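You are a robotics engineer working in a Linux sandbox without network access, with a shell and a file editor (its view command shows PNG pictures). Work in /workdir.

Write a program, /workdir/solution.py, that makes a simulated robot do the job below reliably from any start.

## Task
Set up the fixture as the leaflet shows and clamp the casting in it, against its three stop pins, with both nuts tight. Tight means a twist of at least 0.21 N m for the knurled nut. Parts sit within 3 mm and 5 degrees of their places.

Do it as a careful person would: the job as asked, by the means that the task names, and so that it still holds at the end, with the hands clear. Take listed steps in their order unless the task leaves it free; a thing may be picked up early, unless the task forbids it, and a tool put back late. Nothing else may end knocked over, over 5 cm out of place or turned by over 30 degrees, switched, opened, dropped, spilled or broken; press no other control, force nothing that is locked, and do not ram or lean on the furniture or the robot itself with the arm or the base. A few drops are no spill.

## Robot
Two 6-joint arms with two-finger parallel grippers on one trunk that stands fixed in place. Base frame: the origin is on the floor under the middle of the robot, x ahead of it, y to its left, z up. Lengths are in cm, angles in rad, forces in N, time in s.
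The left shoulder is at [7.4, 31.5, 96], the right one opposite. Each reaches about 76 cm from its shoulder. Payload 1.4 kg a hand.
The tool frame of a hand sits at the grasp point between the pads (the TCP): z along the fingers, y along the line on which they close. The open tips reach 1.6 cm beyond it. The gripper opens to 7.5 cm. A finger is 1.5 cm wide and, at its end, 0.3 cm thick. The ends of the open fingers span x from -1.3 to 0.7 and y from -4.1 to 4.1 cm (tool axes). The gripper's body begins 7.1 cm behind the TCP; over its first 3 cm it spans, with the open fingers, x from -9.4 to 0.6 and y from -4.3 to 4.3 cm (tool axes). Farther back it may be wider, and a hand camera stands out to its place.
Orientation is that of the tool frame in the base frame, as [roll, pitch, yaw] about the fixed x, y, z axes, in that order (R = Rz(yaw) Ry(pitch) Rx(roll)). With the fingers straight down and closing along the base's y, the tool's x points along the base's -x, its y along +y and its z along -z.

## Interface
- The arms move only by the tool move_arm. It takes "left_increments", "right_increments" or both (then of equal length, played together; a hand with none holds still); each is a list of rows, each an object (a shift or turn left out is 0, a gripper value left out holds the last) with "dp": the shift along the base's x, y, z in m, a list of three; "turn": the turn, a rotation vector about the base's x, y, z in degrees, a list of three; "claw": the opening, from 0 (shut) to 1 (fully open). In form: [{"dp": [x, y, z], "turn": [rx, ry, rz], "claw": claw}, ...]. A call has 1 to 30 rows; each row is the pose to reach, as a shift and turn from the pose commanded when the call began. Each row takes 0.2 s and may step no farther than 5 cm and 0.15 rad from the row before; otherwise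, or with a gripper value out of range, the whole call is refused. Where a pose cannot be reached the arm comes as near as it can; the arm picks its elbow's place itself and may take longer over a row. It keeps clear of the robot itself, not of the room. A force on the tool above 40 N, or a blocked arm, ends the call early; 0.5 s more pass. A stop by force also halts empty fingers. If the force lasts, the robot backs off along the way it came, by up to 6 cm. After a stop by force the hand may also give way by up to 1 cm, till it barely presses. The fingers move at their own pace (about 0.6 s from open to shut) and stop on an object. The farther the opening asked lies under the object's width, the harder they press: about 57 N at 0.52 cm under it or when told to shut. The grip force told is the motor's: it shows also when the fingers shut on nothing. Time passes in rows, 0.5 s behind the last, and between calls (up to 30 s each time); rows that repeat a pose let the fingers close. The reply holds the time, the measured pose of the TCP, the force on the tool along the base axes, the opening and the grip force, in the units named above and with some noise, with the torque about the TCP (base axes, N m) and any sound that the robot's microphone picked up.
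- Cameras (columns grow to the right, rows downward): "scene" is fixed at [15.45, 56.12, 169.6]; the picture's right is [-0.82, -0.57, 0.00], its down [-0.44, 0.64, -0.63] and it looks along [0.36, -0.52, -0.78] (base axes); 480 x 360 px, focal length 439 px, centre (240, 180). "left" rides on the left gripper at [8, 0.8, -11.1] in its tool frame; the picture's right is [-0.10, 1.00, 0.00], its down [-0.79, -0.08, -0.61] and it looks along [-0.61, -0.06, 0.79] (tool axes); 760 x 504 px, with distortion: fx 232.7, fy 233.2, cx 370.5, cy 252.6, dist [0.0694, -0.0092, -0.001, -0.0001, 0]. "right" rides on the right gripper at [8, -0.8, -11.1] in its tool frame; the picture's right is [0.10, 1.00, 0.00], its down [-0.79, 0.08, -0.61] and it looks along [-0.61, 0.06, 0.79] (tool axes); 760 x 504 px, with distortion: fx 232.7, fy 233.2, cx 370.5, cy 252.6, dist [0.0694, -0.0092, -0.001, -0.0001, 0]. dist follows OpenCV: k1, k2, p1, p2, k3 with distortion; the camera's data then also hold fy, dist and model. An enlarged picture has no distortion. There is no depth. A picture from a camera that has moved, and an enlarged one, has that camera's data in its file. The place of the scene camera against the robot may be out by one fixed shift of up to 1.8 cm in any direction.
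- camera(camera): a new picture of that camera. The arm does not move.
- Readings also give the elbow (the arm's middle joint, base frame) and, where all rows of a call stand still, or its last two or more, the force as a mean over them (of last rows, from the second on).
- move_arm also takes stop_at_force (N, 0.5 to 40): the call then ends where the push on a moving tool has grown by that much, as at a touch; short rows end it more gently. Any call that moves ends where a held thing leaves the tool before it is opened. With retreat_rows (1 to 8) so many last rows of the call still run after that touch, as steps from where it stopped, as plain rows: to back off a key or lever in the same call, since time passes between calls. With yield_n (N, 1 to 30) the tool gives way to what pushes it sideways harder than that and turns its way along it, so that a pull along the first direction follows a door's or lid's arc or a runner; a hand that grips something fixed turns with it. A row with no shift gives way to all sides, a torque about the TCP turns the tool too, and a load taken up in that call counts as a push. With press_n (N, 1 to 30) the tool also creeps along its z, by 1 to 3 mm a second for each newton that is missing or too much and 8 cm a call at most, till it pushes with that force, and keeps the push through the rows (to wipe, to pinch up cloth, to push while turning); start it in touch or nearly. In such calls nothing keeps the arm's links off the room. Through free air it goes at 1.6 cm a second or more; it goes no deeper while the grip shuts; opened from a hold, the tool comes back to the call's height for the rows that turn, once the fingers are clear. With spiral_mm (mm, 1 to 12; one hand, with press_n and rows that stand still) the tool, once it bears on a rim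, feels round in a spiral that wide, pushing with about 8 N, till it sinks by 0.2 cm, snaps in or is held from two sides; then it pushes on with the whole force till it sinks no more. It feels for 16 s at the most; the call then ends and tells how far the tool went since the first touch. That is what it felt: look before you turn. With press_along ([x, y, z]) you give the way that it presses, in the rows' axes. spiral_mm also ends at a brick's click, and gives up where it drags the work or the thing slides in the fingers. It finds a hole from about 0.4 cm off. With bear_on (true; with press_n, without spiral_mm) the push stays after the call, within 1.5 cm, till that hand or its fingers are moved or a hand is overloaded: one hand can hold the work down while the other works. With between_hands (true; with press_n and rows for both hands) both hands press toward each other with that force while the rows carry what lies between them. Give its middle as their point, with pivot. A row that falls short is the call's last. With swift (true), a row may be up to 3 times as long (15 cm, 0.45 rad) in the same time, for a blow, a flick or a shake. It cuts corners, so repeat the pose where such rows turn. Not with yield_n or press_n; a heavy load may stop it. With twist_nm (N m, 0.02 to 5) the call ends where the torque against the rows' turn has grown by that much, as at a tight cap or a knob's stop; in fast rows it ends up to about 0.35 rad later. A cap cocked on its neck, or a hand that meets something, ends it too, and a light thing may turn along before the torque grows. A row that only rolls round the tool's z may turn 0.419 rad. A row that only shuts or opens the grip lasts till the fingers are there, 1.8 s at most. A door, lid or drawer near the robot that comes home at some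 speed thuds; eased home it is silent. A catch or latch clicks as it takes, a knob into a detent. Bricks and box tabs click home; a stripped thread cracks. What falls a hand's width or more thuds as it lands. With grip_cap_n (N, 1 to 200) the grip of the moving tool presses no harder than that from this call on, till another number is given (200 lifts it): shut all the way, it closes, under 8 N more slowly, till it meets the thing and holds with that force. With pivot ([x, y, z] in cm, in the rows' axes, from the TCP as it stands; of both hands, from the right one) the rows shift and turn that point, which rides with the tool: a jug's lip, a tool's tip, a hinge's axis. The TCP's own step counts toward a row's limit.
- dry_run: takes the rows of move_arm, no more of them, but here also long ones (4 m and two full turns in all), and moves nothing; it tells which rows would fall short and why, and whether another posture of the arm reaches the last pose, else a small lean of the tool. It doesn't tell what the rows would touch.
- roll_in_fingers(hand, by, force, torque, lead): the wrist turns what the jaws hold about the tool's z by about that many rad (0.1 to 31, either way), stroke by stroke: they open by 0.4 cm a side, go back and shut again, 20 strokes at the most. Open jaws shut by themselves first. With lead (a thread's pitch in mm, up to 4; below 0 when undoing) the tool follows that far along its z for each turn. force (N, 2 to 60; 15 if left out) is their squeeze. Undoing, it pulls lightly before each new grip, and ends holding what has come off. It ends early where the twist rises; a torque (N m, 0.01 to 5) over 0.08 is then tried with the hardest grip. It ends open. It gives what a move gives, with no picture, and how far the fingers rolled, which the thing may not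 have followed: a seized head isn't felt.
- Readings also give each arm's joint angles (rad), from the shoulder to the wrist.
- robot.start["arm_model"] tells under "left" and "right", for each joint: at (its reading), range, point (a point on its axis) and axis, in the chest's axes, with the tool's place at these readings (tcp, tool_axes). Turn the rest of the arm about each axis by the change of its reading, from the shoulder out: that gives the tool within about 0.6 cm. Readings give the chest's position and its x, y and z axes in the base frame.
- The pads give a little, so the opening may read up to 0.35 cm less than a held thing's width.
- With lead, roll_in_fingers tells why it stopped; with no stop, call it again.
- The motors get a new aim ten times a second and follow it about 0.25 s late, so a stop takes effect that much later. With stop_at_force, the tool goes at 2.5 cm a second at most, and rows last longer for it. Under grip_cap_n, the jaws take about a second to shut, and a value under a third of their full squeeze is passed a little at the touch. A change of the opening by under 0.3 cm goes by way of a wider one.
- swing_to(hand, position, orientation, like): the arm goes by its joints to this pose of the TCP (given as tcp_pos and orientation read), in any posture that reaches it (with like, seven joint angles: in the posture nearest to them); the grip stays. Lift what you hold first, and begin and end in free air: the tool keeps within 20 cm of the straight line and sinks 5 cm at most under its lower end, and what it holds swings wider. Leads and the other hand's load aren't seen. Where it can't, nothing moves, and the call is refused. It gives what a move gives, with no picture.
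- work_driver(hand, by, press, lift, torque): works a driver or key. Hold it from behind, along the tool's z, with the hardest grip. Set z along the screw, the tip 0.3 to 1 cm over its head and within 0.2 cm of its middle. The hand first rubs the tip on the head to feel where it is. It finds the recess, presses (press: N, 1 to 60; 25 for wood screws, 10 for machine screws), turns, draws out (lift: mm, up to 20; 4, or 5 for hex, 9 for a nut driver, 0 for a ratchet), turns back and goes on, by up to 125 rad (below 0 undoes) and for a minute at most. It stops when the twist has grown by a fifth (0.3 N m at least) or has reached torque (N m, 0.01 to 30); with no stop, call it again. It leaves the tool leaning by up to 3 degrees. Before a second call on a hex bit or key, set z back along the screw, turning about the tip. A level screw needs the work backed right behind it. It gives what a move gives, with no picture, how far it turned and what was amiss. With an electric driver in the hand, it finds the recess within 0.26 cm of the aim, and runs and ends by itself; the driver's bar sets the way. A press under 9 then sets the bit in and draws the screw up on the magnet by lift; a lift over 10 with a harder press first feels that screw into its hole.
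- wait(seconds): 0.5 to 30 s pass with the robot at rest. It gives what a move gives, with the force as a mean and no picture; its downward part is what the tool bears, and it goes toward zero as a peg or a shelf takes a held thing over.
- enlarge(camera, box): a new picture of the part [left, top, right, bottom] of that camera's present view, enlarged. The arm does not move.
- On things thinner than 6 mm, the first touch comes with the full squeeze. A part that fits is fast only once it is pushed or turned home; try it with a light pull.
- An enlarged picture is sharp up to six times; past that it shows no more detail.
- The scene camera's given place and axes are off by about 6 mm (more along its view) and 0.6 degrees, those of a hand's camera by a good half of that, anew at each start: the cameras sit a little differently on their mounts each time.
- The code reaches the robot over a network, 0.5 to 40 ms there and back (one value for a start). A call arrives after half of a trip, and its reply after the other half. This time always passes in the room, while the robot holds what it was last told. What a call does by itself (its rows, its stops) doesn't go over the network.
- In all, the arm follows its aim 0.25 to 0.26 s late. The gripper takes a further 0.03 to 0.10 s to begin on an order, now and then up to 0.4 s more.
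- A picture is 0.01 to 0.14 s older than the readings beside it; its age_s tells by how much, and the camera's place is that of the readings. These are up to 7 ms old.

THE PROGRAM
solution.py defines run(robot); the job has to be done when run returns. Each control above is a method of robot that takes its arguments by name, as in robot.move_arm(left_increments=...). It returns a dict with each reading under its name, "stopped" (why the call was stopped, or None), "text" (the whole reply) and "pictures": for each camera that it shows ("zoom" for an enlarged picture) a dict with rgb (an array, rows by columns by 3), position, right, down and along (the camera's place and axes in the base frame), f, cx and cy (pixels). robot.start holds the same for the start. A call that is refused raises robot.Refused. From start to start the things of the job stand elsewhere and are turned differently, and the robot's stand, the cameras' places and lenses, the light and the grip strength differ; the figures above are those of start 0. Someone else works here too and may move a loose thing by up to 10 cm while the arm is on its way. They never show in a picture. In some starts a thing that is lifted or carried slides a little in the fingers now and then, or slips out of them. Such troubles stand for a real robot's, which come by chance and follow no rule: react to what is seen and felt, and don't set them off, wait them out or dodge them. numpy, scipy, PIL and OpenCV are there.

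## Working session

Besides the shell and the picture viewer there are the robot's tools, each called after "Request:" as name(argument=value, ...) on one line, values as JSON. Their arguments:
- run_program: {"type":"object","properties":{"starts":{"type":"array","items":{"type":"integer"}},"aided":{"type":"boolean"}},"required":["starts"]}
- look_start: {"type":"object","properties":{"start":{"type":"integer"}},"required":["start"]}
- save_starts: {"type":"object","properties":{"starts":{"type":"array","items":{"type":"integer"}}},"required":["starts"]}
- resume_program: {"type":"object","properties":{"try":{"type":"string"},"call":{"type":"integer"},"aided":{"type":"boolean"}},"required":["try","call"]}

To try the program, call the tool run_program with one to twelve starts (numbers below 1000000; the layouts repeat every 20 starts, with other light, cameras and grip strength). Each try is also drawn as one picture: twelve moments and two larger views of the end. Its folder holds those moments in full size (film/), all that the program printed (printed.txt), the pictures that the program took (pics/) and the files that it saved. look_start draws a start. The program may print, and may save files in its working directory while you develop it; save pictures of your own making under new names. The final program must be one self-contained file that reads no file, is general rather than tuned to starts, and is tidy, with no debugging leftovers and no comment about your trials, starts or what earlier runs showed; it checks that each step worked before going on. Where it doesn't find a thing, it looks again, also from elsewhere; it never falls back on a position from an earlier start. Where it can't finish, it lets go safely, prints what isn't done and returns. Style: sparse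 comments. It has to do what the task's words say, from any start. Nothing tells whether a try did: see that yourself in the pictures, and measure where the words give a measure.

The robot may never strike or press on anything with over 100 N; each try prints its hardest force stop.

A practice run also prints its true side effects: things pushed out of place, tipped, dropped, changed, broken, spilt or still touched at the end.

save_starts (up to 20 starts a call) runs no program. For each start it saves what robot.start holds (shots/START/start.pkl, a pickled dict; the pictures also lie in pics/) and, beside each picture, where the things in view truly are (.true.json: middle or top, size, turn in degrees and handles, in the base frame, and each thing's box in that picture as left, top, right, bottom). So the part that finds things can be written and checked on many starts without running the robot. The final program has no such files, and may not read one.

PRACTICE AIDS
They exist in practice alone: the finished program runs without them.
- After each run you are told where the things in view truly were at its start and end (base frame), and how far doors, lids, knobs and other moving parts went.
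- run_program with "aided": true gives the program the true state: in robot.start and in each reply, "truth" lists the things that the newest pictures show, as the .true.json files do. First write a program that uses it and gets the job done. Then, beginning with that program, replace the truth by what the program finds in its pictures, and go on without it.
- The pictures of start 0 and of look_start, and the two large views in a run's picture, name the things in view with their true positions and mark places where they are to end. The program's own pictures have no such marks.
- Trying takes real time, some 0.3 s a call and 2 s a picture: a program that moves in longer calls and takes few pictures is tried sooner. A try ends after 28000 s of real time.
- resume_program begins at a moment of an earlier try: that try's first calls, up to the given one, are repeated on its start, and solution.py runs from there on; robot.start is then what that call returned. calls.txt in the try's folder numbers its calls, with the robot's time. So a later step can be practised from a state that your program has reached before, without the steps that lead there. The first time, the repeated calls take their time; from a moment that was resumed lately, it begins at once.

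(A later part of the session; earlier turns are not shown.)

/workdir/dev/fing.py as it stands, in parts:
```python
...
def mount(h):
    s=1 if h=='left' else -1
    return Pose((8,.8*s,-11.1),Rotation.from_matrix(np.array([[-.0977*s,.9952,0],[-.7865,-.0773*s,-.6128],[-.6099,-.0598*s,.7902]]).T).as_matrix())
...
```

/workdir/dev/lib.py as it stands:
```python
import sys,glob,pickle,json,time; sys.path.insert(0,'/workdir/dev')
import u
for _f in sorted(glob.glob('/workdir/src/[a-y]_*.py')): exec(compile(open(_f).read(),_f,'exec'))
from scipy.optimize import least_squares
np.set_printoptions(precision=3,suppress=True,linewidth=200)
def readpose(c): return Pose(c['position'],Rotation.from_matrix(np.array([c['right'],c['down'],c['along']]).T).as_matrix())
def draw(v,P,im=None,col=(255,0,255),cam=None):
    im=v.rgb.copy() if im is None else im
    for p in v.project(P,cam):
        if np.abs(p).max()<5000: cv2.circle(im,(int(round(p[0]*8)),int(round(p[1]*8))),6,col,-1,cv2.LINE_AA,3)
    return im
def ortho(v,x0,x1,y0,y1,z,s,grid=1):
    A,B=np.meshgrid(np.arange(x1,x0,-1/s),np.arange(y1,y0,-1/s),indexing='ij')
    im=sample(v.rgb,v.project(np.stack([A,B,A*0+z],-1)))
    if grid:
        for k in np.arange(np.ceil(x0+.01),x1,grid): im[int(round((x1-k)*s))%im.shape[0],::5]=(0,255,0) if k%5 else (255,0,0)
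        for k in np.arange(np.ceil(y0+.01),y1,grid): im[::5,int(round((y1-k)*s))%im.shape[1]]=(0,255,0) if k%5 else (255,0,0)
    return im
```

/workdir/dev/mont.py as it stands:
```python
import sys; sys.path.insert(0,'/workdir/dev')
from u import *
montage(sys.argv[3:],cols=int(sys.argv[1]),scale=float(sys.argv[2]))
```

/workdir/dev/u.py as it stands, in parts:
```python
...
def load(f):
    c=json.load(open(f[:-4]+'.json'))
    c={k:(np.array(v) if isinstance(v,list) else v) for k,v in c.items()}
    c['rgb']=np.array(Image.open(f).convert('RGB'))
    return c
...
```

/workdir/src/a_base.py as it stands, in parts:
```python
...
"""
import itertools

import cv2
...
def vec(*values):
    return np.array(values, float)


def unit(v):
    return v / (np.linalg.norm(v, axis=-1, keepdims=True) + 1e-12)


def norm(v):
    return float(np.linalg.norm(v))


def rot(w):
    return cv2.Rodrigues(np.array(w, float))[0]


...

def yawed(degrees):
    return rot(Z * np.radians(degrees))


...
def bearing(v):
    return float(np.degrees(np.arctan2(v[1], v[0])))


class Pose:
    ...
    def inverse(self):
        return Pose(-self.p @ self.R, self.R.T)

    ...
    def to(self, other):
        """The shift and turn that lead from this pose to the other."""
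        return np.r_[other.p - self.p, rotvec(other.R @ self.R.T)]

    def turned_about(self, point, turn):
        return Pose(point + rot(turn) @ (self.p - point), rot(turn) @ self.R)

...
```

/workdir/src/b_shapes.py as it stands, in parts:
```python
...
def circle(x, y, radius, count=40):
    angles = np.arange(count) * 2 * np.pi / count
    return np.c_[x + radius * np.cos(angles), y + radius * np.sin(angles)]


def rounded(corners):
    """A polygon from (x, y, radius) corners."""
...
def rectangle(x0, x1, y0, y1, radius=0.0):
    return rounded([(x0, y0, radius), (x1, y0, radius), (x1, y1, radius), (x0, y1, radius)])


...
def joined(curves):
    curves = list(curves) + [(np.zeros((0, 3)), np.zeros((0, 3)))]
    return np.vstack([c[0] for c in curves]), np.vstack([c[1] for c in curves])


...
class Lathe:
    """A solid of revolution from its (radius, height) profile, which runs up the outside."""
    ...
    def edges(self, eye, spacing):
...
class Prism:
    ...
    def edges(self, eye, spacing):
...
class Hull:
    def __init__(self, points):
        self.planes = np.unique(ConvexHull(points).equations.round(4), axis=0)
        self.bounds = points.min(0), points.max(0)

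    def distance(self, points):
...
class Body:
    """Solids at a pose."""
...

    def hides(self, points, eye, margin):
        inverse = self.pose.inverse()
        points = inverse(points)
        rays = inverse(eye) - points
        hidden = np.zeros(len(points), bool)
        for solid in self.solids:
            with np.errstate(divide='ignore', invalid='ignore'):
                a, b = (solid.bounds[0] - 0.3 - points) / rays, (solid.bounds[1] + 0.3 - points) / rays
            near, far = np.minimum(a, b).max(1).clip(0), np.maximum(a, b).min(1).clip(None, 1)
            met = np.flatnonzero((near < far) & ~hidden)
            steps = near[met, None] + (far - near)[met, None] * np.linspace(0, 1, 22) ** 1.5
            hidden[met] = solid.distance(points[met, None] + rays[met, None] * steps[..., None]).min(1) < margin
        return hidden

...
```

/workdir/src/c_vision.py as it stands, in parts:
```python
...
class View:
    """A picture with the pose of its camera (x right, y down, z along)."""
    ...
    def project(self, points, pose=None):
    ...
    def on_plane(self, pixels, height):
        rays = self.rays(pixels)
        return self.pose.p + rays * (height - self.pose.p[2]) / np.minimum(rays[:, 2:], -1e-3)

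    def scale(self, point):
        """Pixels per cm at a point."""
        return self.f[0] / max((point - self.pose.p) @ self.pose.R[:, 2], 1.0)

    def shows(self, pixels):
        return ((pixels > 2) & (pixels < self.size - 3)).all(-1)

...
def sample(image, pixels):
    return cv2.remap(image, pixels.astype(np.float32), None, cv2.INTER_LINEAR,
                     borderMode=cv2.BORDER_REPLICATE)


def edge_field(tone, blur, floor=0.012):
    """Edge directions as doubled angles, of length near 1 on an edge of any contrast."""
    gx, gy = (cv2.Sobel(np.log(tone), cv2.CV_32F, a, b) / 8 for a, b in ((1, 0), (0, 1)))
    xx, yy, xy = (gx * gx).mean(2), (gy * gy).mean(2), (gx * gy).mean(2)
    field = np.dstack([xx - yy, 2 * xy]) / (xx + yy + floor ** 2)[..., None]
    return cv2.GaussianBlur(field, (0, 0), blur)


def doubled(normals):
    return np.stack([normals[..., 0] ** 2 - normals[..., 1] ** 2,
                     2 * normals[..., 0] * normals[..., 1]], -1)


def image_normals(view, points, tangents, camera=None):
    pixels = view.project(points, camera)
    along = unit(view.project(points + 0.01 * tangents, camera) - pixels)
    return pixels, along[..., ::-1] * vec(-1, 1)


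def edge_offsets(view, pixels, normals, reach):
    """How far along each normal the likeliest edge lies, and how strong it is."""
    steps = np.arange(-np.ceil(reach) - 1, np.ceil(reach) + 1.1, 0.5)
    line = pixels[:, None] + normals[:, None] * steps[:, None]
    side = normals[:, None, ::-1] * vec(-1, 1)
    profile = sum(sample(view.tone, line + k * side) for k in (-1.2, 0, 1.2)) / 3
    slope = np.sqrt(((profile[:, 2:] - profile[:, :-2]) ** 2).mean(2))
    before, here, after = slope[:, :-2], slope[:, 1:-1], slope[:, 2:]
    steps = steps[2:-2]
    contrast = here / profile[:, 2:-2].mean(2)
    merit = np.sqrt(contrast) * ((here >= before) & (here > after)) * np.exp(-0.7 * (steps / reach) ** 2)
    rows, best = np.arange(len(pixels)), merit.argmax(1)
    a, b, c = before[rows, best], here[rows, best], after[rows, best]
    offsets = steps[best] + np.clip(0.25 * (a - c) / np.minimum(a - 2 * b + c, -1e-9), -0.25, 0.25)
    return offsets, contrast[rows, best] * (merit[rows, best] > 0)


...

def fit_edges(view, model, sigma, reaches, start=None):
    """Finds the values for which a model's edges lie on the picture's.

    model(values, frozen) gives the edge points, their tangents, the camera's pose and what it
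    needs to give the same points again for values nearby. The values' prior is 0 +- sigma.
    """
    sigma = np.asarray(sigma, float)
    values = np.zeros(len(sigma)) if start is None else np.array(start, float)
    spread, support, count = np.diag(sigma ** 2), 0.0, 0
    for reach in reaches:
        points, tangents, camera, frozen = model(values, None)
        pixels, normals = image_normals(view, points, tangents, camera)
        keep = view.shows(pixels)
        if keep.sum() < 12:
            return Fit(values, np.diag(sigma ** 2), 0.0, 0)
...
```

View /tmp/m.png

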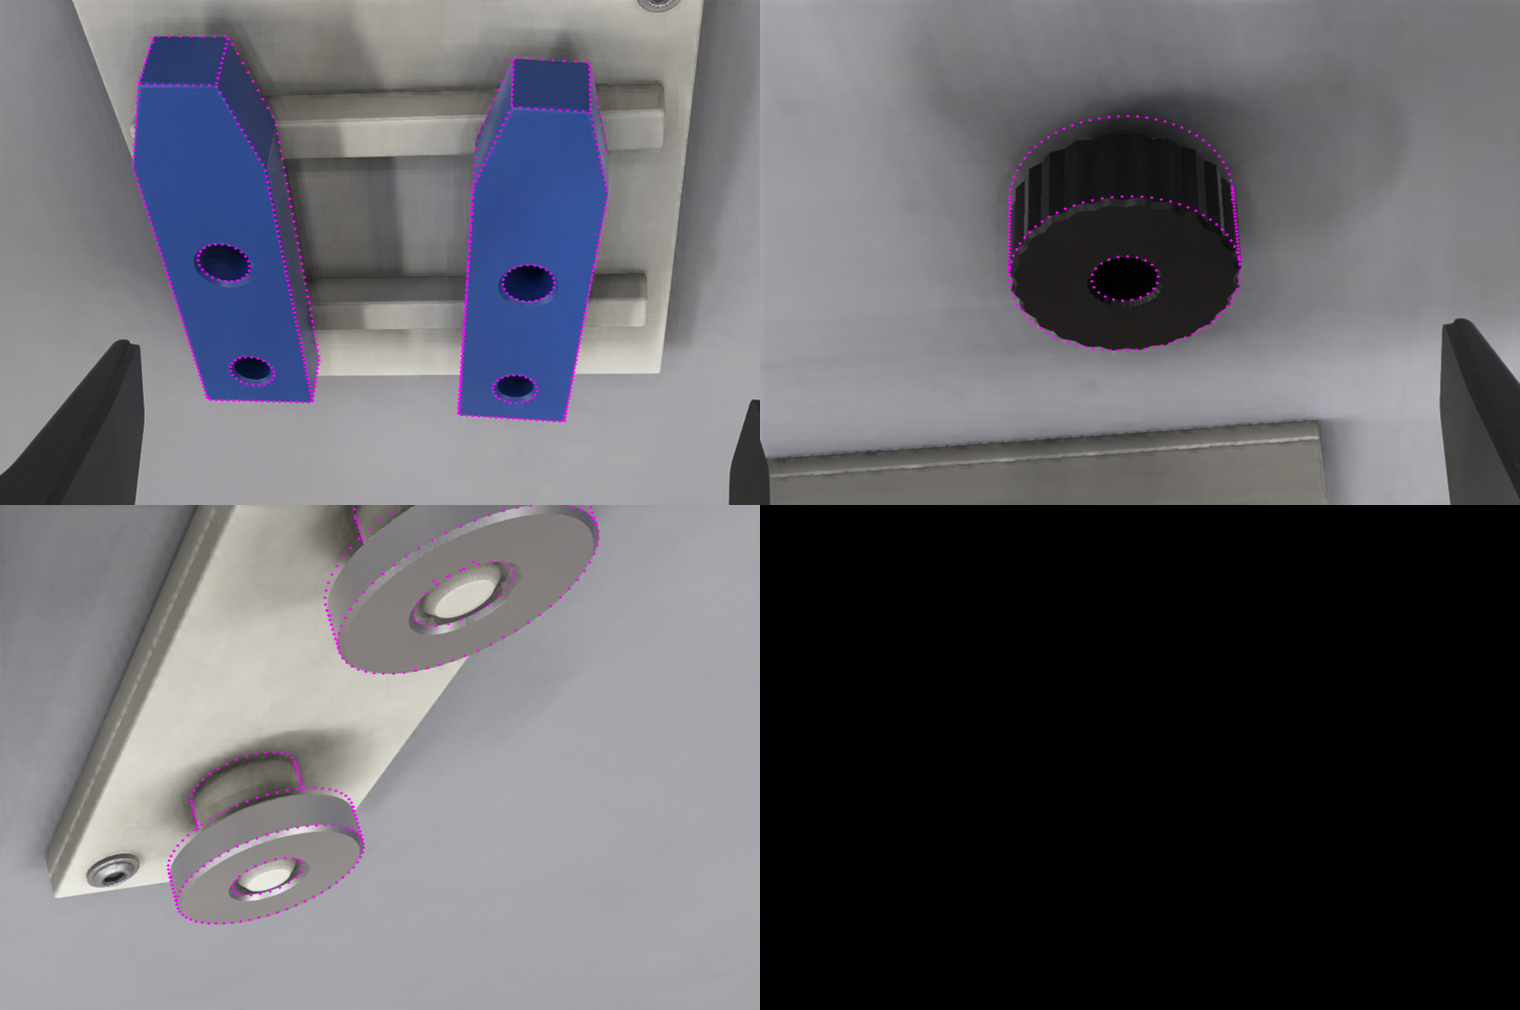

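```bash
cd /workdir; cat > src/d_parts.py <<'E'
# ---------------------------------------------------------------- the fixture and its parts

BENCH = -2.0
PLATE_GUESS = 76.0
HOLES = {'rest pad': [(3.9, 3.5), (0.0, -6.0), (-3.9, 3.5)],
         'stop pin': [(5.785, -5.5), (5.785, 7.2), (-2.0, -9.28)],
         'heel post': [(9.8, 3.5), (-9.8, 3.5)]}
PAINT = {'rest pad': (230, 190, 60), 'stop pin': (235, 235, 235), 'heel post': (200, 50, 50)}
RING = (0.92, 1.27)
LABEL = rectangle(-10.8, -9.2, -8.0, -1.0)
STUDS = [(7.0, 3.5), (-7.0, 3.5)]
STUD_TOP = 6.35
SPIGOT = 1.4
PLATE = Body([Prism(rectangle(-12, 12, -12.5, 12.5), BENCH, 0, marks=[
    LABEL, *(circle(x, y, r) for holes in HOLES.values() for x, y in holes for r in RING)])], Pose())
STUD = [Lathe([(0, 0), (0.37, 0), (0.37, STUD_TOP - 0.15), (0.25, STUD_TOP), (0, STUD_TOP)])]


class Kind:
    """A kind of part. Its origin lies in the face that it rests on, at the place it is held by."""

    def __init__(self, name, solids, tint, spots, width, grip, rests, turns=(0,)):
        self.name, self.solids, self.tint, self.spots = name, solids, tint, np.array(spots, float)
        self.width, self.grip, self.rests, self.turns = width, grip, rests, turns
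        self.round = len(turns) == 1
        corners = Body(solids, Pose()).corners()
        self.low, self.high = corners[:, 2].min(), corners[:, 2].max()
        self.size = np.ptp(corners, axis=0).max()


def peg(*profile):
    return [Lathe([(0, -SPIGOT), (0.25, -SPIGOT), (0.4, 0.2 - SPIGOT), (0.4, 0), *profile])]


def ring_of(radius, height):
    return np.c_[circle(0, 0, radius, 12), np.full(12, height)]


def slot(x):
    return rounded([(x - 0.7, 4.7, 0.69), (x + 0.7, 4.7, 0.69), (x + 0.7, 10.32, 0.3), (x - 0.7, 10.32, 0.3)])


BOSS = vec(0, -4.92, 0)
PAD = Kind('rest pad', peg((0.89, 0), (0.89, 1.37), (0, 1.37)),
           'yellow', ring_of(0.4, 0.8), 1.8, 0.85, [0.0])
PIN = Kind('stop pin', peg((0.695, 0), (0.695, 3.54), (0.37, 4.0), (0, 4.0)),
           'grey', ring_of(0.4, 2.0), 1.4, 2.4, [0.0])
POST = Kind('heel post', peg((0.89, 0), (0.89, 2.96), (0.3, 2.96), (0.3, 3.46), (0.18, 3.6), (0, 3.6)),
            'red', ring_of(0.4, 1.5), 1.8, 1.9, [0.0])
WASHER = Kind('washer', [Lathe([(0.46, 0), (1.15, 0), (1.15, 0.58), (0.48, 0.58)])],
              'grey', ring_of(0.8, 0.6), 2.3, 0.3, [-0.2, BENCH + 0.8])
NUT = Kind('knurled nut', [Lathe([(0.44, 0), (1.0, 0), (1.0, 0.65), (1.48, 0.65), (1.48, 1.78), (0.46, 1.78)])],
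           'black', ring_of(0.9, 1.8), 3.0, 1.25, [BENCH])
STRAP = Kind('strap', [Prism([(3.85, -1.1), (3.85, 1.1), (-2.25, 1.1), (-3.85, 0.6), (-3.85, -0.6), (-2.25, -1.1)],
                             0, 1.2, [circle(0, 0, 0.5), circle(2.85, 0, 0.42)])],
             'blue', ring_of(0.8, 1.2), 2.2, 0.7, [-0.4], range(-24, 25, 8))
CASTING = Kind('casting', [
    Prism(rounded([(-5, -8.5, 1.4), (5, -8.5, 1.4), (5, 8.5, 1.3), (1.77, 8.5, 0.7), (0.72, 6.6, 0),
                   (-5, 6.01, 0.4)]) - BOSS[:2], 0, 1.58, [slot(2.01), slot(-2.01)]),
    Lathe([(0.9, 1.58), (2.25, 1.58), (1.96, 4.6), (0.95, 4.6)])],
    'grey', ring_of(3.0, 1.6), 4.1, 3.3, [BENCH], range(-20, 21, 5))


def tint(rgb):
    red, green, blue = np.asarray(rgb, float) + 8
    if red > 1.9 * green:
        return 'red'
    if blue > 1.55 * red:
        return 'blue'
    if min(red, green) > 1.45 * blue:
        return 'yellow'
    return 'black' if max(rgb) < 58 else 'grey'


class Thing(Body):
    def __init__(self, kind, pose):
        super().__init__(kind.solids, pose)
        self.kind = kind


# ---------------------------------------------------------------- the hand

OPENING = 7.5
PINCH = vec(-0.15, 0, 1.0)
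DOWN = np.diag([-1.0, 1.0, -1.0])
FINGER = [(1.6, -0.55, 0.5, 0.28), (-1.18, -3.1, 0.55, 0.75), (-3.8, -5.9, 0.55, 1.83), (-6.5, -9.4, 0.6, 3.0)]
FINGER_EDGES = [((0.452, 0, 1.603), (-0.8, -0.039, 1.327), 8), ((-0.8, -0.039, 1.327), (-3.44, 0.087, -1.67), 22),
                ((0.452, 0, 1.603), (0.52, 0.265, 1.618), 4), ((0.52, 0.265, 1.618), (0.538, 0.744, -1.176), 18),
                ((0.538, 0.744, -1.176), (0.554, 1.827, -3.82), 22)]


def box(low, high):
    return Hull(np.array(list(itertools.product(*zip(low, high))), float))


@functools.lru_cache
def hand_solids(opening):
    fingers = [Hull(np.array([(x, side * (opening / 2 + y), z) for z, back, front, thick in FINGER[k:k + 2]
                              for x in (back, front) for y in (0, thick)]))
               for side in (1, -1) for k in range(3)]
    return fingers + [box((-9.4, -4.5, -18), (0.6, 4.5, -6.5))]


def finger_edges(opening):
    return joined((mirror * (np.linspace(a, b, count + 6)[3:-3] + Y * opening / 2),
                   np.tile(mirror * unit(np.subtract(b, a)), (count, 1)))
                  for mirror in (vec(1, 1, 1), vec(1, -1, 1)) for a, b, count in FINGER_EDGES)


def attitude(heading, tilt):
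    """The tool's axes with the fingers pointing down and, by the tilt, toward the heading."""
    return yawed(heading) @ rot(-Y * np.radians(tilt)) @ DOWN


def pinching(point, heading, tilt):
    return Pose(point, attitude(heading, tilt)) * Pose(-PINCH)
E
python - <<'E'
import re
s=open('/workdir/src/a_base.py').read()
s=s.replace("import itertools\n","import functools\nimport itertools\n")
s=s.replace('''def yawed(''','''def frame(*axes):
    return Rotation.from_matrix(np.transpose(axes)).as_matrix()


def yawed(''')
open('/workdir/src/a_base.py','w').write(s)
s=open('/workdir/src/b_shapes.py').read()
s=s.replace('''        self.bounds = points.min(0), points.max(0)
''','''        self.points, self.bounds = points, (points.min(0), points.max(0))
''')
s=s.replace('''    def hides(self, points''','''    def wires(self):
        """Points on the body's edges and round its sides."""
        return self.pose(joined(solid.edges(eye, 0.5) for solid in self.solids for eye in (99 * X, 99 * Y))[0])

    def hides(self, points''')
open('/workdir/src/b_shapes.py','w').write(s)
E
cat > src/e_arm.py <<'E'
# ---------------------------------------------------------------- the arms

JOINTS = [0, 1, 3, 4, 5, 6]
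STIFFNESS = vec(80, 80, 80, 20, 10, 10) * 100
FRICTION = np.radians([0.35, 1.0, 0.8, 0.6, 0.4, 0.35])
BACKLASH = np.radians([0.155, 0, 0, 0, 0, 0])
ELBOW_BENT = 0.4


class Chain:
    """An arm's six joints, from the robot's own model."""

    def __init__(self, model, chest):
        self.home = np.array(model['at'])[JOINTS]
        self.low, self.high = np.array(model['range'])[JOINTS].T + vec(0.07, -0.07)[:, None]
        self.low[2] = ELBOW_BENT
        self.points = chest(np.array(model['point'])[JOINTS])
        self.axes = unit(np.array(model['axis'])[JOINTS]) @ chest.R.T
        self.tool = chest * Pose(model['tcp'], frame(*model['tool_axes']))

    def forward(self, angles):
        """The tool's pose and its Jacobian."""
        link, axes, points = Pose(), np.zeros((6, 3)), np.zeros((6, 3))
        for k, turn in enumerate(self.axes * (angles - self.home)[:, None]):
            axes[k], points[k] = link.R @ self.axes[k], link(self.points[k])
            matrix = rot(turn)
            link = link * Pose(self.points[k] - matrix @ self.points[k], matrix)
        pose = link * self.tool
        return pose, np.vstack([np.cross(axes, pose.p - points).T, axes.T])

    def solve(self, goal, angles):
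        """The joint angles nearest to a pose, and what they miss it by. The place counts most."""
        weights = vec(1, 1, 1, 6, 6, 6)
        for _ in range(40):
            pose, jacobian = self.forward(angles)
            miss, jacobian = pose.to(goal) * weights, jacobian * weights[:, None]
            free = np.ones(6)
            for _ in range(2):
                used = jacobian * free
                step = np.linalg.solve(used.T @ used + 0.3 * np.eye(6), used.T @ miss)
                free *= ~((angles <= self.low) & (step < 0) | (angles >= self.high) & (step > 0))
                if free.all():
                    break
            if np.abs(step).max() < 2e-5:
                break
            angles = np.clip(angles + step / max(1, np.abs(step).max() / 0.3), self.low, self.high)
        return angles, norm(miss)


class Friction:
    """How far each joint's aim has to lead it before it moves: a middle and a half width."""

    def __init__(self):
        self.state = np.c_[np.zeros(6), FRICTION]
        self.spread = np.diag([0.3, 0.2]) ** 2 * FRICTION[:, None, None] ** 2

    def lead(self, way, share=1.0):
        return self.state[:, 0] + way * share * self.state[:, 1]

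    def learn(self, way, lead, travel):
        drift = np.diag([0.03 ** 2 + 0.15 ** 2 * travel, 0.02 ** 2 + 0.1 ** 2 * travel])
        self.spread += drift * FRICTION[:, None, None] ** 2
        for k in np.flatnonzero(way):
            row = vec(1, way[k])
            gain = self.spread[k] @ row / (row @ self.spread[k] @ row + (0.12 * FRICTION[k]) ** 2)
            self.state[k] += gain * (lead[k] - row @ self.state[k])
            self.spread[k] -= np.outer(gain, row @ self.spread[k])
        self.state[:, 1] = np.clip(self.state[:, 1], 0.3 * FRICTION, 2.5 * FRICTION)


class Arm:
    """Moves an arm in the plate's frame. Pictures of the plate correct what the motors read."""

    def __init__(self, robot, side, base):
        start = robot.start
        self.robot, self.side, self.base = robot, side, base
        self.sign = 1 if side == 'left' else -1
        self.chain = Chain(start['arm_model'][side], Pose(start['chest position'], frame(*start['chest axes'])))
        self.reading = start
        self.motors = self.read('joint angles')[JOINTS]
        self.aim, self.way, self.lag = self.motors.copy(), np.zeros(6), np.zeros(6)
        self.stuck = np.zeros(6, bool)
        self.friction = Friction()
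        self.opening = OPENING
        self.lens = start['pictures'][side]
        self.mount = self.read_pose().inverse() * camera_pose(self.lens)
        self.casing = [box(vec(7.6, 0.8 * self.sign - 1.4, -13.6), vec(10.5, 0.8 * self.sign + 1.4, -10.7)),
                       box(vec(0, 0.8 * self.sign - 0.7, -16), vec(9.5, 0.8 * self.sign + 0.7, -12))]
        # Errors: six joint offsets, six sags, then the shift and turn of the base.
        self.errors = np.zeros(12)
        self.spread = np.diag(np.r_[np.radians([0.5, 0.7, 0.7, 2, 2, 2, 0.01, 0.8, 0.8, 1.5, 1.5, 1.5]),
                                    1.5, 1.5, 1.5, np.radians([0.3, 0.3, 2])] ** 2)
        self.held, self.in_hand = None, None

    def read(self, name):
        return np.array(self.reading[f'{self.side}_{name}'], float)

    def read_pose(self):
        return Pose(self.read('tcp_pos'), Rotation.from_euler('xyz', self.read('orientation')).as_matrix())

    def error_terms(self, angles):
        return np.c_[np.eye(6), np.diag(self.chain.forward(angles)[1][2] / vec(50, 50, 50, 20, 20, 20))]

    @property
    def angles(self):
        return self.motors + self.lag + self.error_terms(self.motors) @ self.errors

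    @property
    def pose(self):
        return self.base * self.chain.forward(self.angles)[0]

    def jacobian(self, point):
        pose, jacobian = self.chain.forward(self.angles)
        shift, turn = self.base.R @ jacobian[:3], self.base.R @ jacobian[3:]
        return np.vstack([shift + np.cross(turn.T, point - self.base(pose.p)).T, turn])

    def hand(self, pose=None, opening=None):
        opening = float(self.read('gripper_width')) if opening is None else opening
        return Body(hand_solids(round(opening, 1)) + self.casing, pose or self.pose)

    def solve(self, goal, start=None):
        return self.chain.solve(self.base.inverse() * goal, self.angles if start is None else start)

    def facing(self, point):
        """The heading from the shoulder to a point."""
        return bearing(point - self.base(self.chain.points[0]))

    # -- pictures

    def look(self, point=None, half_width=None):
        """A picture, enlarged round a point if one is given."""
        camera = self.pose * self.mount
        if point is None:
            return View(self.robot.camera(camera=self.side)['pictures'][self.side], camera)
        whole = View(self.lens, camera)
        half = np.clip(half_width * whole.scale(point), whole.size[0] / 12, 300) * whole.size / whole.size[0]
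        middle = np.clip(whole.project(point), half, whole.size - half)
        picture = self.robot.enlarge(camera=self.side, box=[round(v) for v in (*middle - half, *middle + half)])
        return View(picture['pictures']['zoom'], camera)

    def doubt(self, camera):
        """How the errors move the camera, and the spread of its pose."""
        lever = np.cross(np.eye(3), camera.p - self.base.p).T
        slopes = np.c_[self.jacobian(camera.p) @ self.error_terms(self.motors),
                       np.block([[np.eye(3), lever], [np.zeros((3, 3)), np.eye(3)]])]
        return slopes, slopes @ self.spread @ slopes.T + np.diag([0.005] * 3 + [0.0003] * 3) ** 2

    def correct(self, camera, change, remaining):
        """Takes in a measured change to the camera's pose, with the spread that remains."""
        slopes, spread = self.doubt(camera)
        gain = self.spread @ slopes.T @ np.linalg.inv(spread)
        self.spread -= gain @ (spread - remaining) @ gain.T
        update = gain @ change
        self.errors += update[:12]
        self.base = self.base.moved(update[12:15], update[15:])

    def unsettle(self, degrees):
        self.spread[:6, :6] += np.diag(np.radians(degrees * vec(0.4, 0.4, 0.4, 1, 1, 1)) ** 2)

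    # -- motion

    def send(self, aims, opening=None, **options):
        start = self.chain.forward(self.aim)[0]
        self.opening = self.opening if opening is None else opening
        rows = []
        for aim in aims:
            change = start.to(self.chain.forward(aim)[0])
            rows.append({'dp': list(change[:3] / 100), 'turn': list(np.degrees(change[3:])),
                         'claw': float(np.clip(self.opening / OPENING, 0, 1))})
        self.reading = self.robot.move_arm(**{f'{self.side}_increments': rows}, **options)
        moved = self.read('joint angles')[JOINTS] - self.motors
        self.motors = self.motors + moved
        self.lag = np.clip(self.lag - moved, -BACKLASH, BACKLASH)
        self.aim = aims[-1].copy()
        self.unsettle(0.03 + 0.6 * np.sqrt(norm(moved)) * min(1, 10 * norm(moved)))
        if self.reading['stopped']:
            self.aim, self.way = self.motors + self.friction.lead(0), np.zeros(6)
        return moved

    def drive(self, path, share=1.0, touching=False, opening=None, **options):
        """Leads the joints along a path of angles, with friction and backlash taken up ahead."""
        before, offset = self.angles, self.error_terms(self.motors) @ self.errors
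        motors, lead, lag, aims = self.motors.copy(), self.aim - self.motors, self.lag.copy(), []
        ways = np.zeros(6)
        for angles in path:
            step = angles - before
            way = np.sign(step) * (np.abs(step) > 1e-4)
            turned = (way != 0) & (way != self.way)
            lead = np.where(turned, self.friction.lead(way, share), lead + way * self.stuck * 0.08 * FRICTION)
            lag = np.where(way != 0, -way * BACKLASH, lag)
            if turned.any() and not aims:
                aims.append(motors + lead)
            offset = self.error_terms(angles - offset) @ self.errors
            motors = np.where(way != 0, angles - offset - lag, motors)
            before, self.way = np.where(way != 0, angles, before), np.where(way != 0, way, self.way)
            ways = np.where(way != 0, np.where(turned, 0, ways) + step, ways)
            self.stuck[:] = False
            aims.append(motors + lead)
        aims, moved = self.spaced(aims + aims[-1:]), np.zeros(6)
        for first in range(0, len(aims), 30):
            moved += self.send(aims[first:first + 30], opening, **options)
            if self.reading['stopped']:
                return False
        if not touching:
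            slid = (np.abs(ways) > 0.6 * FRICTION) | (moved * self.way > 0.1 * FRICTION) & (ways != 0)
            self.friction.learn(self.way * slid, self.aim - self.motors, norm(moved))
            self.stuck = (ways != 0) & ~slid & (np.abs(moved) < 0.3 * np.abs(ways))
        return True

    def spaced(self, aims):
        result = [self.aim]
        for aim in aims:
            change = self.chain.forward(result[-1])[0].to(self.chain.forward(aim)[0])
            result += list(np.linspace(result[-1], aim, 2 + int(max(norm(change[:3]) / 4, norm(change[3:]) / 0.12)))[1:])
        return result[1:]

    def line(self, goal, step=1.5, start=None):
        """Joint angles along a straight line."""
        path = [self.angles if start is None else start]
        first = self.base * self.chain.forward(path[0])[0]
        change = first.to(goal)
        count = 1 + int(max(norm(change[:3]) / step, norm(change[3:]) / 0.1))
        for share in np.arange(1, count + 1) / count:
            path.append(self.solve(first.moved(share * change[:3], share * change[3:]), path[-1])[0])
        return path[1:]

    def go(self, goal, step=1.5, **options):
        return self.drive(self.line(goal, step), **options)

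    def route(self, goal, height):
        """Joint angles that lead up to a height, across and down to a goal."""
        here = self.pose
        up = self.line(here.moved(Z * max(height - here.p[2], 0)), 2.5)
        over = self.solve(goal.moved(Z * max(height - goal.p[2], 0)), up[-1])[0]
        across = np.linspace(up[-1], over, 2 + int(max(np.abs(over - up[-1]) * vec(16, 16, 12, 10, 10, 10))))
        return up + list(across[1:]) + self.line(goal, 2.0, over)

    def nudge(self, goal, point, tolerance):
        """One fine step toward a pose, by the joints that make it most surely.

        The tolerance holds for the shift of a point of the tool's frame and for the turn.
        """
        here = self.pose
        miss = np.r_[goal(point) - here(point), here.to(goal)[3:]] / tolerance
        jacobian = self.jacobian(here(point)) / tolerance[:, None]
        leverage = np.linalg.norm(jacobian, axis=0)
        options = []
        for free in itertools.product((0, 1), repeat=6):
            used = jacobian * free
            step = np.linalg.solve(used.T @ used + np.diag((0.15 * leverage) ** 2), used.T @ miss)
            doubt = np.where(step * self.way < 0, 0.12 * FRICTION + 0.5 * BACKLASH, 0.02 * FRICTION) * free
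            options.append((norm(used @ step - miss) ** 2 + norm(leverage * np.hypot(doubt, 0.15 * step)) ** 2, free))
        used = jacobian * min(options)[1]
        step = np.linalg.solve(used.T @ used + np.diag((0.05 * leverage) ** 2), used.T @ miss)
        if np.abs(step).max() < 1e-4:
            return False
        return self.drive([self.angles + step], share=0.9)

    def settle(self, goal, point, tolerance, tries=5):
        for _ in range(tries):
            here = self.pose
            miss = np.r_[goal(point) - here(point), here.to(goal)[3:]] / tolerance
            if norm(miss[:2]) < 1.2 and np.abs(miss[2:]).max() < 1.5 or not self.nudge(goal, point, tolerance):
                break

    def grip(self, opening, **options):
        self.send([self.aim] * 3, opening, **options)
        return float(self.read('gripper_width'))
E
cat >> src/c_vision.py <<'E'


def camera_pose(picture):
    return Pose(picture['position'], frame(picture['right'], picture['down'], picture['along']))


def reaches(first):
    """Search widths in pixels, from wide to narrow."""
    first = float(np.clip(first, 3, 40))
    return [first, *np.geomspace(first, 1.5, 3 + int(np.log2(first / 1.5) * 1.3))]


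def fit_body(view, body, pivot, axes, sigma, others, reach):
    """Fits a body's pose: a shift along the given axes and a turn about them, through the pivot."""
    start = body.pose
    spacing = float(np.clip(4 / view.scale(pivot), 0.08, 0.4))

    def posed(values):
        return start.turned_about(pivot, axes @ values[3:]).moved(axes @ values[:3])

    def model(values, frozen):
        pose = posed(values)
        frozen = frozen or Body(body.solids, pose).edges(view.pose.p, spacing, others, 0.08)
        return pose(frozen[0]), frozen[1] @ pose.R.T, view.pose, frozen

    fit = fit_edges(view, model, sigma, reaches(reach * view.scale(pivot)))
    fit.pose = posed(fit.values)
    return fit


def likely_poses(view, solids, middle, half, turns, step, others=()):
    """Scored poses of a shape within a square round a point, the best first."""
    field = edge_field(view.tone, max(0.55 * step * view.scale(middle), 0.7))
    tiles = int(np.ceil(half / (20 * step)))
    steps = np.arange(-half / tiles, half / tiles + step / 2, step)
    grid = np.stack(np.meshgrid(steps, steps, [0]), -1).reshape(-1, 3)
    found = []
    for tile in itertools.product(*[np.linspace(-half, half, 2 * tiles + 1)[1::2]] * 2, [0]):
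        if not view.shows(view.project(middle + tile + grid[::7])).any():
            continue
        for turn in turns:
            pose = Pose(middle + tile, turn)
            points, tangents = Body(solids, pose).edges(view.pose.p, 2 * step, others)
            if len(points) < 10:
                continue
            some = np.linspace(0, len(points) - 1, min(len(points), 110)).astype(int)
            points, tangents = pose(points[some]), tangents[some] @ turn.T
            pixels = view.project(points + grid[:, None])
            agreement = (sample(field, pixels) * doubled(image_normals(view, points, tangents)[1])).sum(-1)
            scores = (agreement * view.shows(pixels)).mean(1).astype(np.float32)
            square = scores.reshape(len(steps), -1)
            peaks = np.flatnonzero((square == cv2.dilate(square, np.ones((7, 7)))) & (square > 0.12))
            found += [(float(scores[k]), pose.moved(grid[k])) for k in peaks]
    return sorted(found, key=lambda entry: -entry[0])
E
python - <<'E'
import pickle,numpy as np
exec(open('/workdir/dev/lib.py').read())
s=pickle.load(open('/workdir/shots/0/start.pkl','rb'));print([k for k in s]);print({k:v for k,v in s['pictures']['left'].items() if k!='rgb'})
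class R: start=s
for i in range(3):
  R.start=pickle.load(open(f'/workdir/shots/{i}/start.pkl','rb'))
  for h in ('left','right'):
    a=Arm(R,h,Pose((-52,.5,-76)));print(a.mount.p,a.mount.R.T.ravel(),a.chain.forward(a.motors)[0].to(a.read_pose()))
t=time.time();print(a.solve(pinching(vec(7,3.5,3),20,38)),time.time()-t)
E
```

```text
['stopped', 'text', 't', 'left_tcp_pos', 'left_orientation', 'left_wrist_force', 'left_torque', 'left_gripper_width', 'left_finger_force', 'left_joint angles', 'left_elbow', 'right_tcp_pos', 'right_orientation', 'right_wrist_force', 'right_torque', 'right_gripper_width', 'right_finger_force', 'right_joint angles', 'right_elbow', 'chest position', 'chest axes', 'pictures', 'arm_model']
{'position': array([ 13.02,  51.6 , 110.25]), 'right': array([0.094, 0.995, 0.019]), 'down': array([ 0.785, -0.086,  0.614]), 'along': array([ 0.613, -0.043, -0.789]), 'f': 232.7, 'cx': 370.5, 'cy': 252.6, 'fy': 233.2, 'dist': array([ 0.069, -0.009, -0.001, -0.   ,  0.   ]), 'model': 'radial', 'age_s': 0.02}
[  8.025   0.726 -11.113] [-0.098  0.995 -0.    -0.786 -0.077 -0.613 -0.61  -0.06   0.79 ] [ 0.011  0.013  0.016 -0.     0.001  0.001]
[  8.096  -0.894 -11.054] [ 0.098  0.995  0.    -0.787  0.077 -0.612 -0.61   0.06   0.79 ] [-0.011 -0.024  0.009 -0.     0.    -0.   ]
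[  7.994   0.832 -11.098] [-0.098  0.995 -0.001 -0.786 -0.079 -0.613 -0.61  -0.059  0.79 ] [ 0.026 -0.016  0.017 -0.001 -0.001 -0.   ]
[  7.947  -0.876 -11.064] [ 0.097  0.995 -0.001 -0.786  0.076 -0.613 -0.61   0.06   0.79 ] [ 0.017  0.045  0.034  0.001 -0.001 -0.   ]
[  8.09    0.753 -11.088] [-0.097  0.995  0.    -0.786 -0.077 -0.613 -0.611 -0.06   0.79 ] [ 0.021 -0.008 -0.017 -0.001 -0.     0.   ]
[  8.082  -0.742 -11.078] [ 0.099  0.995  0.    -0.786  0.078 -0.613 -0.61   0.06   0.79 ] [-0.058  0.017  0.011  0.001 -0.001 -0.   ]
(array([0.585, 1.143, 0.889, 0.46 , 1.715, 0.187]), 3.235753348085192e-05) 0.00988626480102539
```

```bash
cd /workdir; python - <<'E'
s=open('src/c_vision.py').read()
s=s.replace('''def edge_offsets(view, pixels, normals, reach):
    """How far along each normal the likeliest edge lies, and how strong it is."""''','''def edge_offsets(view, pixels, normals, reach, rising):
    """How far along each normal the likeliest edge lies, and how strong it is."""''')
s=s.replace('''    slope = np.sqrt(((profile[:, 2:] - profile[:, :-2]) ** 2).mean(2))
''','''    change = profile[:, 2:] - profile[:, :-2]
    slope = np.sqrt((change ** 2).mean(2)) * ~(rising[:, None] & (change.sum(2) < 0))
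''')
s=s.replace('''def fit_edges(view, model, sigma, reaches, start=None):''','''def fit_edges(view, model, sigma, reaches, start=None, painted=False):''')
s=s.replace('''The values' prior is 0 +- sigma.
''','''The values' prior is 0 +- sigma.
    Painted edges lie at height 0 and have their bright side to the right.
''')
s=s.replace("edge_offsets(view, pixels, normals, reach)\n        slopes","edge_offsets(view, pixels, normals, reach, painted & (points[keep, 2] == 0))\n        slopes")
open('src/c_vision.py','w').write(s)
s=open('src/d_parts.py').read()
s=s.replace('''    LABEL, *(circle(x, y, r) for holes in HOLES.values() for x, y in holes for r in RING)])], Pose())''','''    LABEL[::-1], *(circle(x, y, radius)[::way] for holes in HOLES.values() for x, y in holes
                   for radius, way in zip(RING, (1, -1)))])], Pose())''')
s=s.replace('''class Kind:''','''def spot_plate(view, middle, half, yaws):
    """The plate's likeliest pose near a point, from the picture rectified to the plate's height."""
    def detail(image):
        image = image.astype(np.float32)
        return cv2.GaussianBlur(image, (0, 0), 1.3) - cv2.GaussianBlur(image, (0, 0), 4)

    steps = np.arange(-half - 18, half + 18, 1 / 3)
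    flat = detail(sample(view.rgb, view.project(middle + np.stack(np.meshgrid(steps, steps, [0]), -1)[:, :, 0])))
    paint = [(PLATE.solids[0].outline, (50, 50, 50)), (LABEL, (220, 220, 220))]
    for name, holes in HOLES.items():
        paint += [(circle(x, y, r), c) for x, y in holes for r, c in ((RING[1], PAINT[name]), (RING[0], (50, 50, 50)))]
    best = []
    for yaw in yaws:
        drawing = np.full((432, 432, 3), 120, np.uint8)
        for polygon, colour in paint:
            cv2.fillPoly(drawing, [np.int32((polygon @ yawed(yaw)[:2, :2].T + 18) * 12 + 2)], colour)
        pattern = detail(cv2.resize(drawing, (108, 108), interpolation=cv2.INTER_AREA))
        _, score, _, (i, j) = cv2.minMaxLoc(cv2.matchTemplate(flat, pattern, cv2.TM_CCOEFF_NORMED))
        best.append((score, yaw, i, j))
    score, yaw, i, j = max(best)
    return score, Pose(middle + vec(steps[i] + 18, steps[j] + 18, 0), yawed(yaw))


class Kind:''')
open('src/d_parts.py','w').write(s)
s=open('src/e_arm.py').read()
s=s.replace("self.motors = self.read('joint angles')[JOINTS]","self.motors = self.read_motors()")
s=s.replace("moved = self.read('joint angles')[JOINTS] - self.motors","moved = self.read_motors() - self.motors")
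s=s.replace('''    def error_terms(''','''    def read_motors(self):
        """The joint angles, refined by the tool's place, which is told with more digits."""
        angles = self.read('joint angles')[JOINTS]
        pose, jacobian = self.chain.forward(angles)
        slopes = jacobian[:3]
        return angles + slopes.T @ np.linalg.solve(slopes @ slopes.T + 400 * np.eye(3), self.read('tcp_pos') - pose.p)

    def error_terms(''')
open('src/e_arm.py','w').write(s)
E
cat > src/f_sight.py <<'E'
# ---------------------------------------------------------------- what is where

class Cell:
    """The two arms and all that is known about the bench."""

    def __init__(self, robot):
        self.robot = robot
        scene = robot.start['pictures']['scene']
        _, plate = spot_plate(View(scene, camera_pose(scene)), vec(48, 0, PLATE_GUESS), 25, range(-180, 180, 5))
        self.left, self.right = (Arm(robot, side, plate.inverse()) for side in ('left', 'right'))
        self.studs = [Body(STUD, Pose((x, y, 0))) for x, y in STUDS]
        self.loose, self.placed = [], []

    def bodies(self, *but):
        return [body for body in self.studs + self.placed + self.loose if not any(body is b for b in but)]

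    def screens(self, arm, *but):
        """All that can hide something from a hand's camera."""
        if arm.held:
            arm.held.pose = arm.pose * arm.in_hand
        hand = arm.hand()
        hand.solids = hand.solids[:6]
        return [hand] + self.bodies(*but) + [held for held in [arm.held] if held and held not in but]

    def calibrate(self, arm, view):
        """Finds from the fingers' outlines how the camera sits on the hand."""
        points, tangents = finger_edges(float(arm.read('gripper_width')))
        fit = fit_edges(view, lambda v, _: (points, tangents, arm.mount.moved(v[:3], v[3:]), None),
                        [0.2] * 3 + [0.004] * 3, reaches(0.6 * view.f[0] / 14))
        if fit.support > 0.6:
            arm.mount = arm.mount.moved(fit.values[:3], fit.values[3:])
        view.pose = arm.pose * arm.mount
        return fit.support > 0.6

    def register(self, arm, view, search=False):
        """Corrects the arm's and the view's pose by what the view shows of the plate."""
        camera, screens = arm.pose * arm.mount, self.screens(arm)
        root = np.linalg.cholesky(arm.doubt(camera)[1])
        near = np.clip(view.on_plane(view.size / 2, 0)[0], -12, 12)
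        spacing = float(np.clip(6 / view.scale(near), 0.15, 0.4))

        def model(values, frozen):
            pose = camera.moved(*np.split(root @ values, 2))
            if not frozen:
                points, tangents = PLATE.edges(pose.p, spacing, screens, 0.15)
                curves = [(points[points[:, 2] == 0], tangents[points[:, 2] == 0])]
                for stud in self.studs:
                    points, tangents = stud.edges(pose.p, spacing, [s for s in screens if s is not stud], 0.1)
                    curves.append((stud.pose(points[points[:, 2] > 0.1]), tangents[points[:, 2] > 0.1]))
                frozen = joined(curves)
            return *frozen, pose, frozen

        start = np.zeros(6)
        blur = norm(np.c_[np.eye(3), np.cross(np.eye(3), near - camera.p).T] @ root)
        if search:
            view.pose = camera
            plate = spot_plate(view, vec(0, 0, 0), 6, range(-9, 10, 3))[1]
            start, blur = np.linalg.solve(root, camera.to(plate.inverse() * camera)), 0.4
        fit = fit_edges(view, model, np.ones(6), reaches((0.15 + 2 * blur) * view.scale(near)), start, painted=True)
        good = fit.support > 0.55 and fit.count > 40
        if good:
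            arm.correct(camera, root @ fit.values, root @ fit.spread @ root.T)
        view.pose = arm.pose * arm.mount
        return good

    def fit_thing(self, arm, view, thing, shift, lift, lean, reach):
        turn = 1e-4 if thing.kind.round else 0.08
        pivot = thing.pose(Z * thing.kind.grip)
        fit = fit_body(view, thing, pivot, np.eye(3), [shift, shift, lift, lean, lean, turn],
                       self.screens(arm, thing), reach)
        colour = view.colour(fit.pose(thing.kind.spots))
        if colour is None or tint(colour) != thing.kind.tint:
            fit.support = 0.0
        return fit

    def scan(self, arm, view, kinds, middle, half):
        """The things of these kinds that a view shows within a square."""
        found, step = [], float(np.clip(2 / view.scale(middle), 0.08, 0.2))
        for kind in kinds:
            for rest in kind.rests:
                poses = likely_poses(view, kind.solids, vec(*middle[:2], rest), half,
                                     [yawed(turn) for turn in kind.turns], step * (1 if kind.round else 1.5),
                                     [box_under(rest)])
                tried = []
                for score, pose in poses[:40]:
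                    colour = view.colour(pose(kind.spots))
                    if (colour is None or tint(colour) != kind.tint or len(tried) > 5
                            or any(norm(pose.p - p) < 1 for p in tried)):
                        continue
                    tried.append(pose.p)
                    fit = self.fit_thing(arm, view, Thing(kind, pose), 0.3, 0.1, 0.01, 0.25)
                    found.append((fit.support + score, fit.support, Thing(kind, fit.pose)))
        things = []
        for merit, support, thing in sorted(found, key=lambda entry: -entry[0]):
            if all(norm(thing.pose.p[:2] - other.pose.p[:2]) > 1.7 for other in things):
                thing.merit, thing.support = merit, support
                things.append(thing)
        return things


def box_under(height):
    return Body([box((-90, -90, height - 5), (90, 90, height))], Pose())
E
cat > dev/mk.sh <<'E'
#!/bin/bash
# mk.sh [extra files]: builds solution.py
cd /workdir; for f in src/*.py "$@"; do cat $f; echo; echo; done > solution.py
E
chmod +x dev/mk.sh
cat > dev/x1.py <<'E'
import pickle,time
np.set_printoptions(precision=2,suppress=True,linewidth=200)
def run(robot):
    c=Cell(robot);print(c.left.base.p,c.left.base.yaw)
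    out=[]
    for arm,p in ((c.right,(-10,-27,20)),(c.left,(-10,27,20))):
        p=vec(*p);g=pinching(p,arm.facing(p),15)
        arm.drive(arm.route(g,20));print(arm.side,arm.pose.to(g)*vec(1,1,1,57,57,57),arm.reading['stopped'])
        v=arm.look(arm.pose(vec(0,0,.5)),6.5);m=arm.mount;print('cal',c.calibrate(arm,v),m.to(arm.mount)*vec(1,1,1,57,57,57))
        v=arm.look();p0=arm.pose;print('reg',c.register(arm,v,True),p0.to(arm.pose)*vec(1,1,1,57,57,57))
        vs=[v]
        vs.append(arm.look(vec(-2,29*arm.sign,-1),21))
        out.append((arm.side,arm.pose,[(x.pose,) for x in vs]))
    pickle.dump([(s,(p.p,p.R),[(x[0].p,x[0].R) for x in v]) for s,p,v in out],open('x.pkl','wb'))
E
dev/mk.sh dev/x1.py
cat > /tmp/t.py <<'E'
exec(open('dev/lib.py').read())
for i in range(20):
    s=pickle.load(open(f'shots/{i}/start.pkl','rb'));sc=s['pictures']['scene'];t=time.time()
    r,p=spot_plate(View(sc,camera_pose(sc)),vec(48,0,76),25,range(-180,180,5));print(i,round(r,2),p.p,p.yaw,round(time.time()-t,1))
E
python /tmp/t.py
```

```text
0 0.71 [51.     2.667 76.   ] 0.0 1.7
1 0.64 [52.667  1.667 76.   ] 0.0 3.0
2 0.58 [53.     1.667 76.   ] 0.0 2.0
3 0.6 [51.     0.333 76.   ] 0.0 1.6
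4 0.33 [52.667  1.667 76.   ] 0.0 2.1
5 0.66 [52.667 -2.333 76.   ] 0.0 1.6
6 0.54 [50.333 -0.667 76.   ] 0.0 1.3
7 0.55 [52.    -1.333 76.   ] 0.0 1.3
8 0.25 [51.667 -0.333 76.   ] 0.0 1.6
9 0.68 [52.     1.333 76.   ] 0.0 1.6
10 0.65 [51.  2. 76.] 0.0 1.7
11 0.26 [63.333 21.333 76.   ] -90.0 2.0
12 0.39 [51.333  0.333 76.   ] 0.0 1.8
13 0.59 [52.     1.333 76.   ] 0.0 1.5
14 0.66 [51.667  2.333 76.   ] 0.0 1.9
15 0.56 [52.333  0.    76.   ] 0.0 2.1
16 0.3 [ 54.    -16.333  76.   ] 10.0 1.8
17 0.72 [51.  2. 76.] 0.0 2.1
18 0.69 [49.667 -1.333 76.   ] 0.0 1.9
19 0.63 [51.667  0.667 76.   ] 0.0 1.6
```

```bash
cd /workdir; python dev/mont.py 3 1 shots/{4,8,11,16,12,18}/pics/000_scene.png
```

```text
(no output)
```

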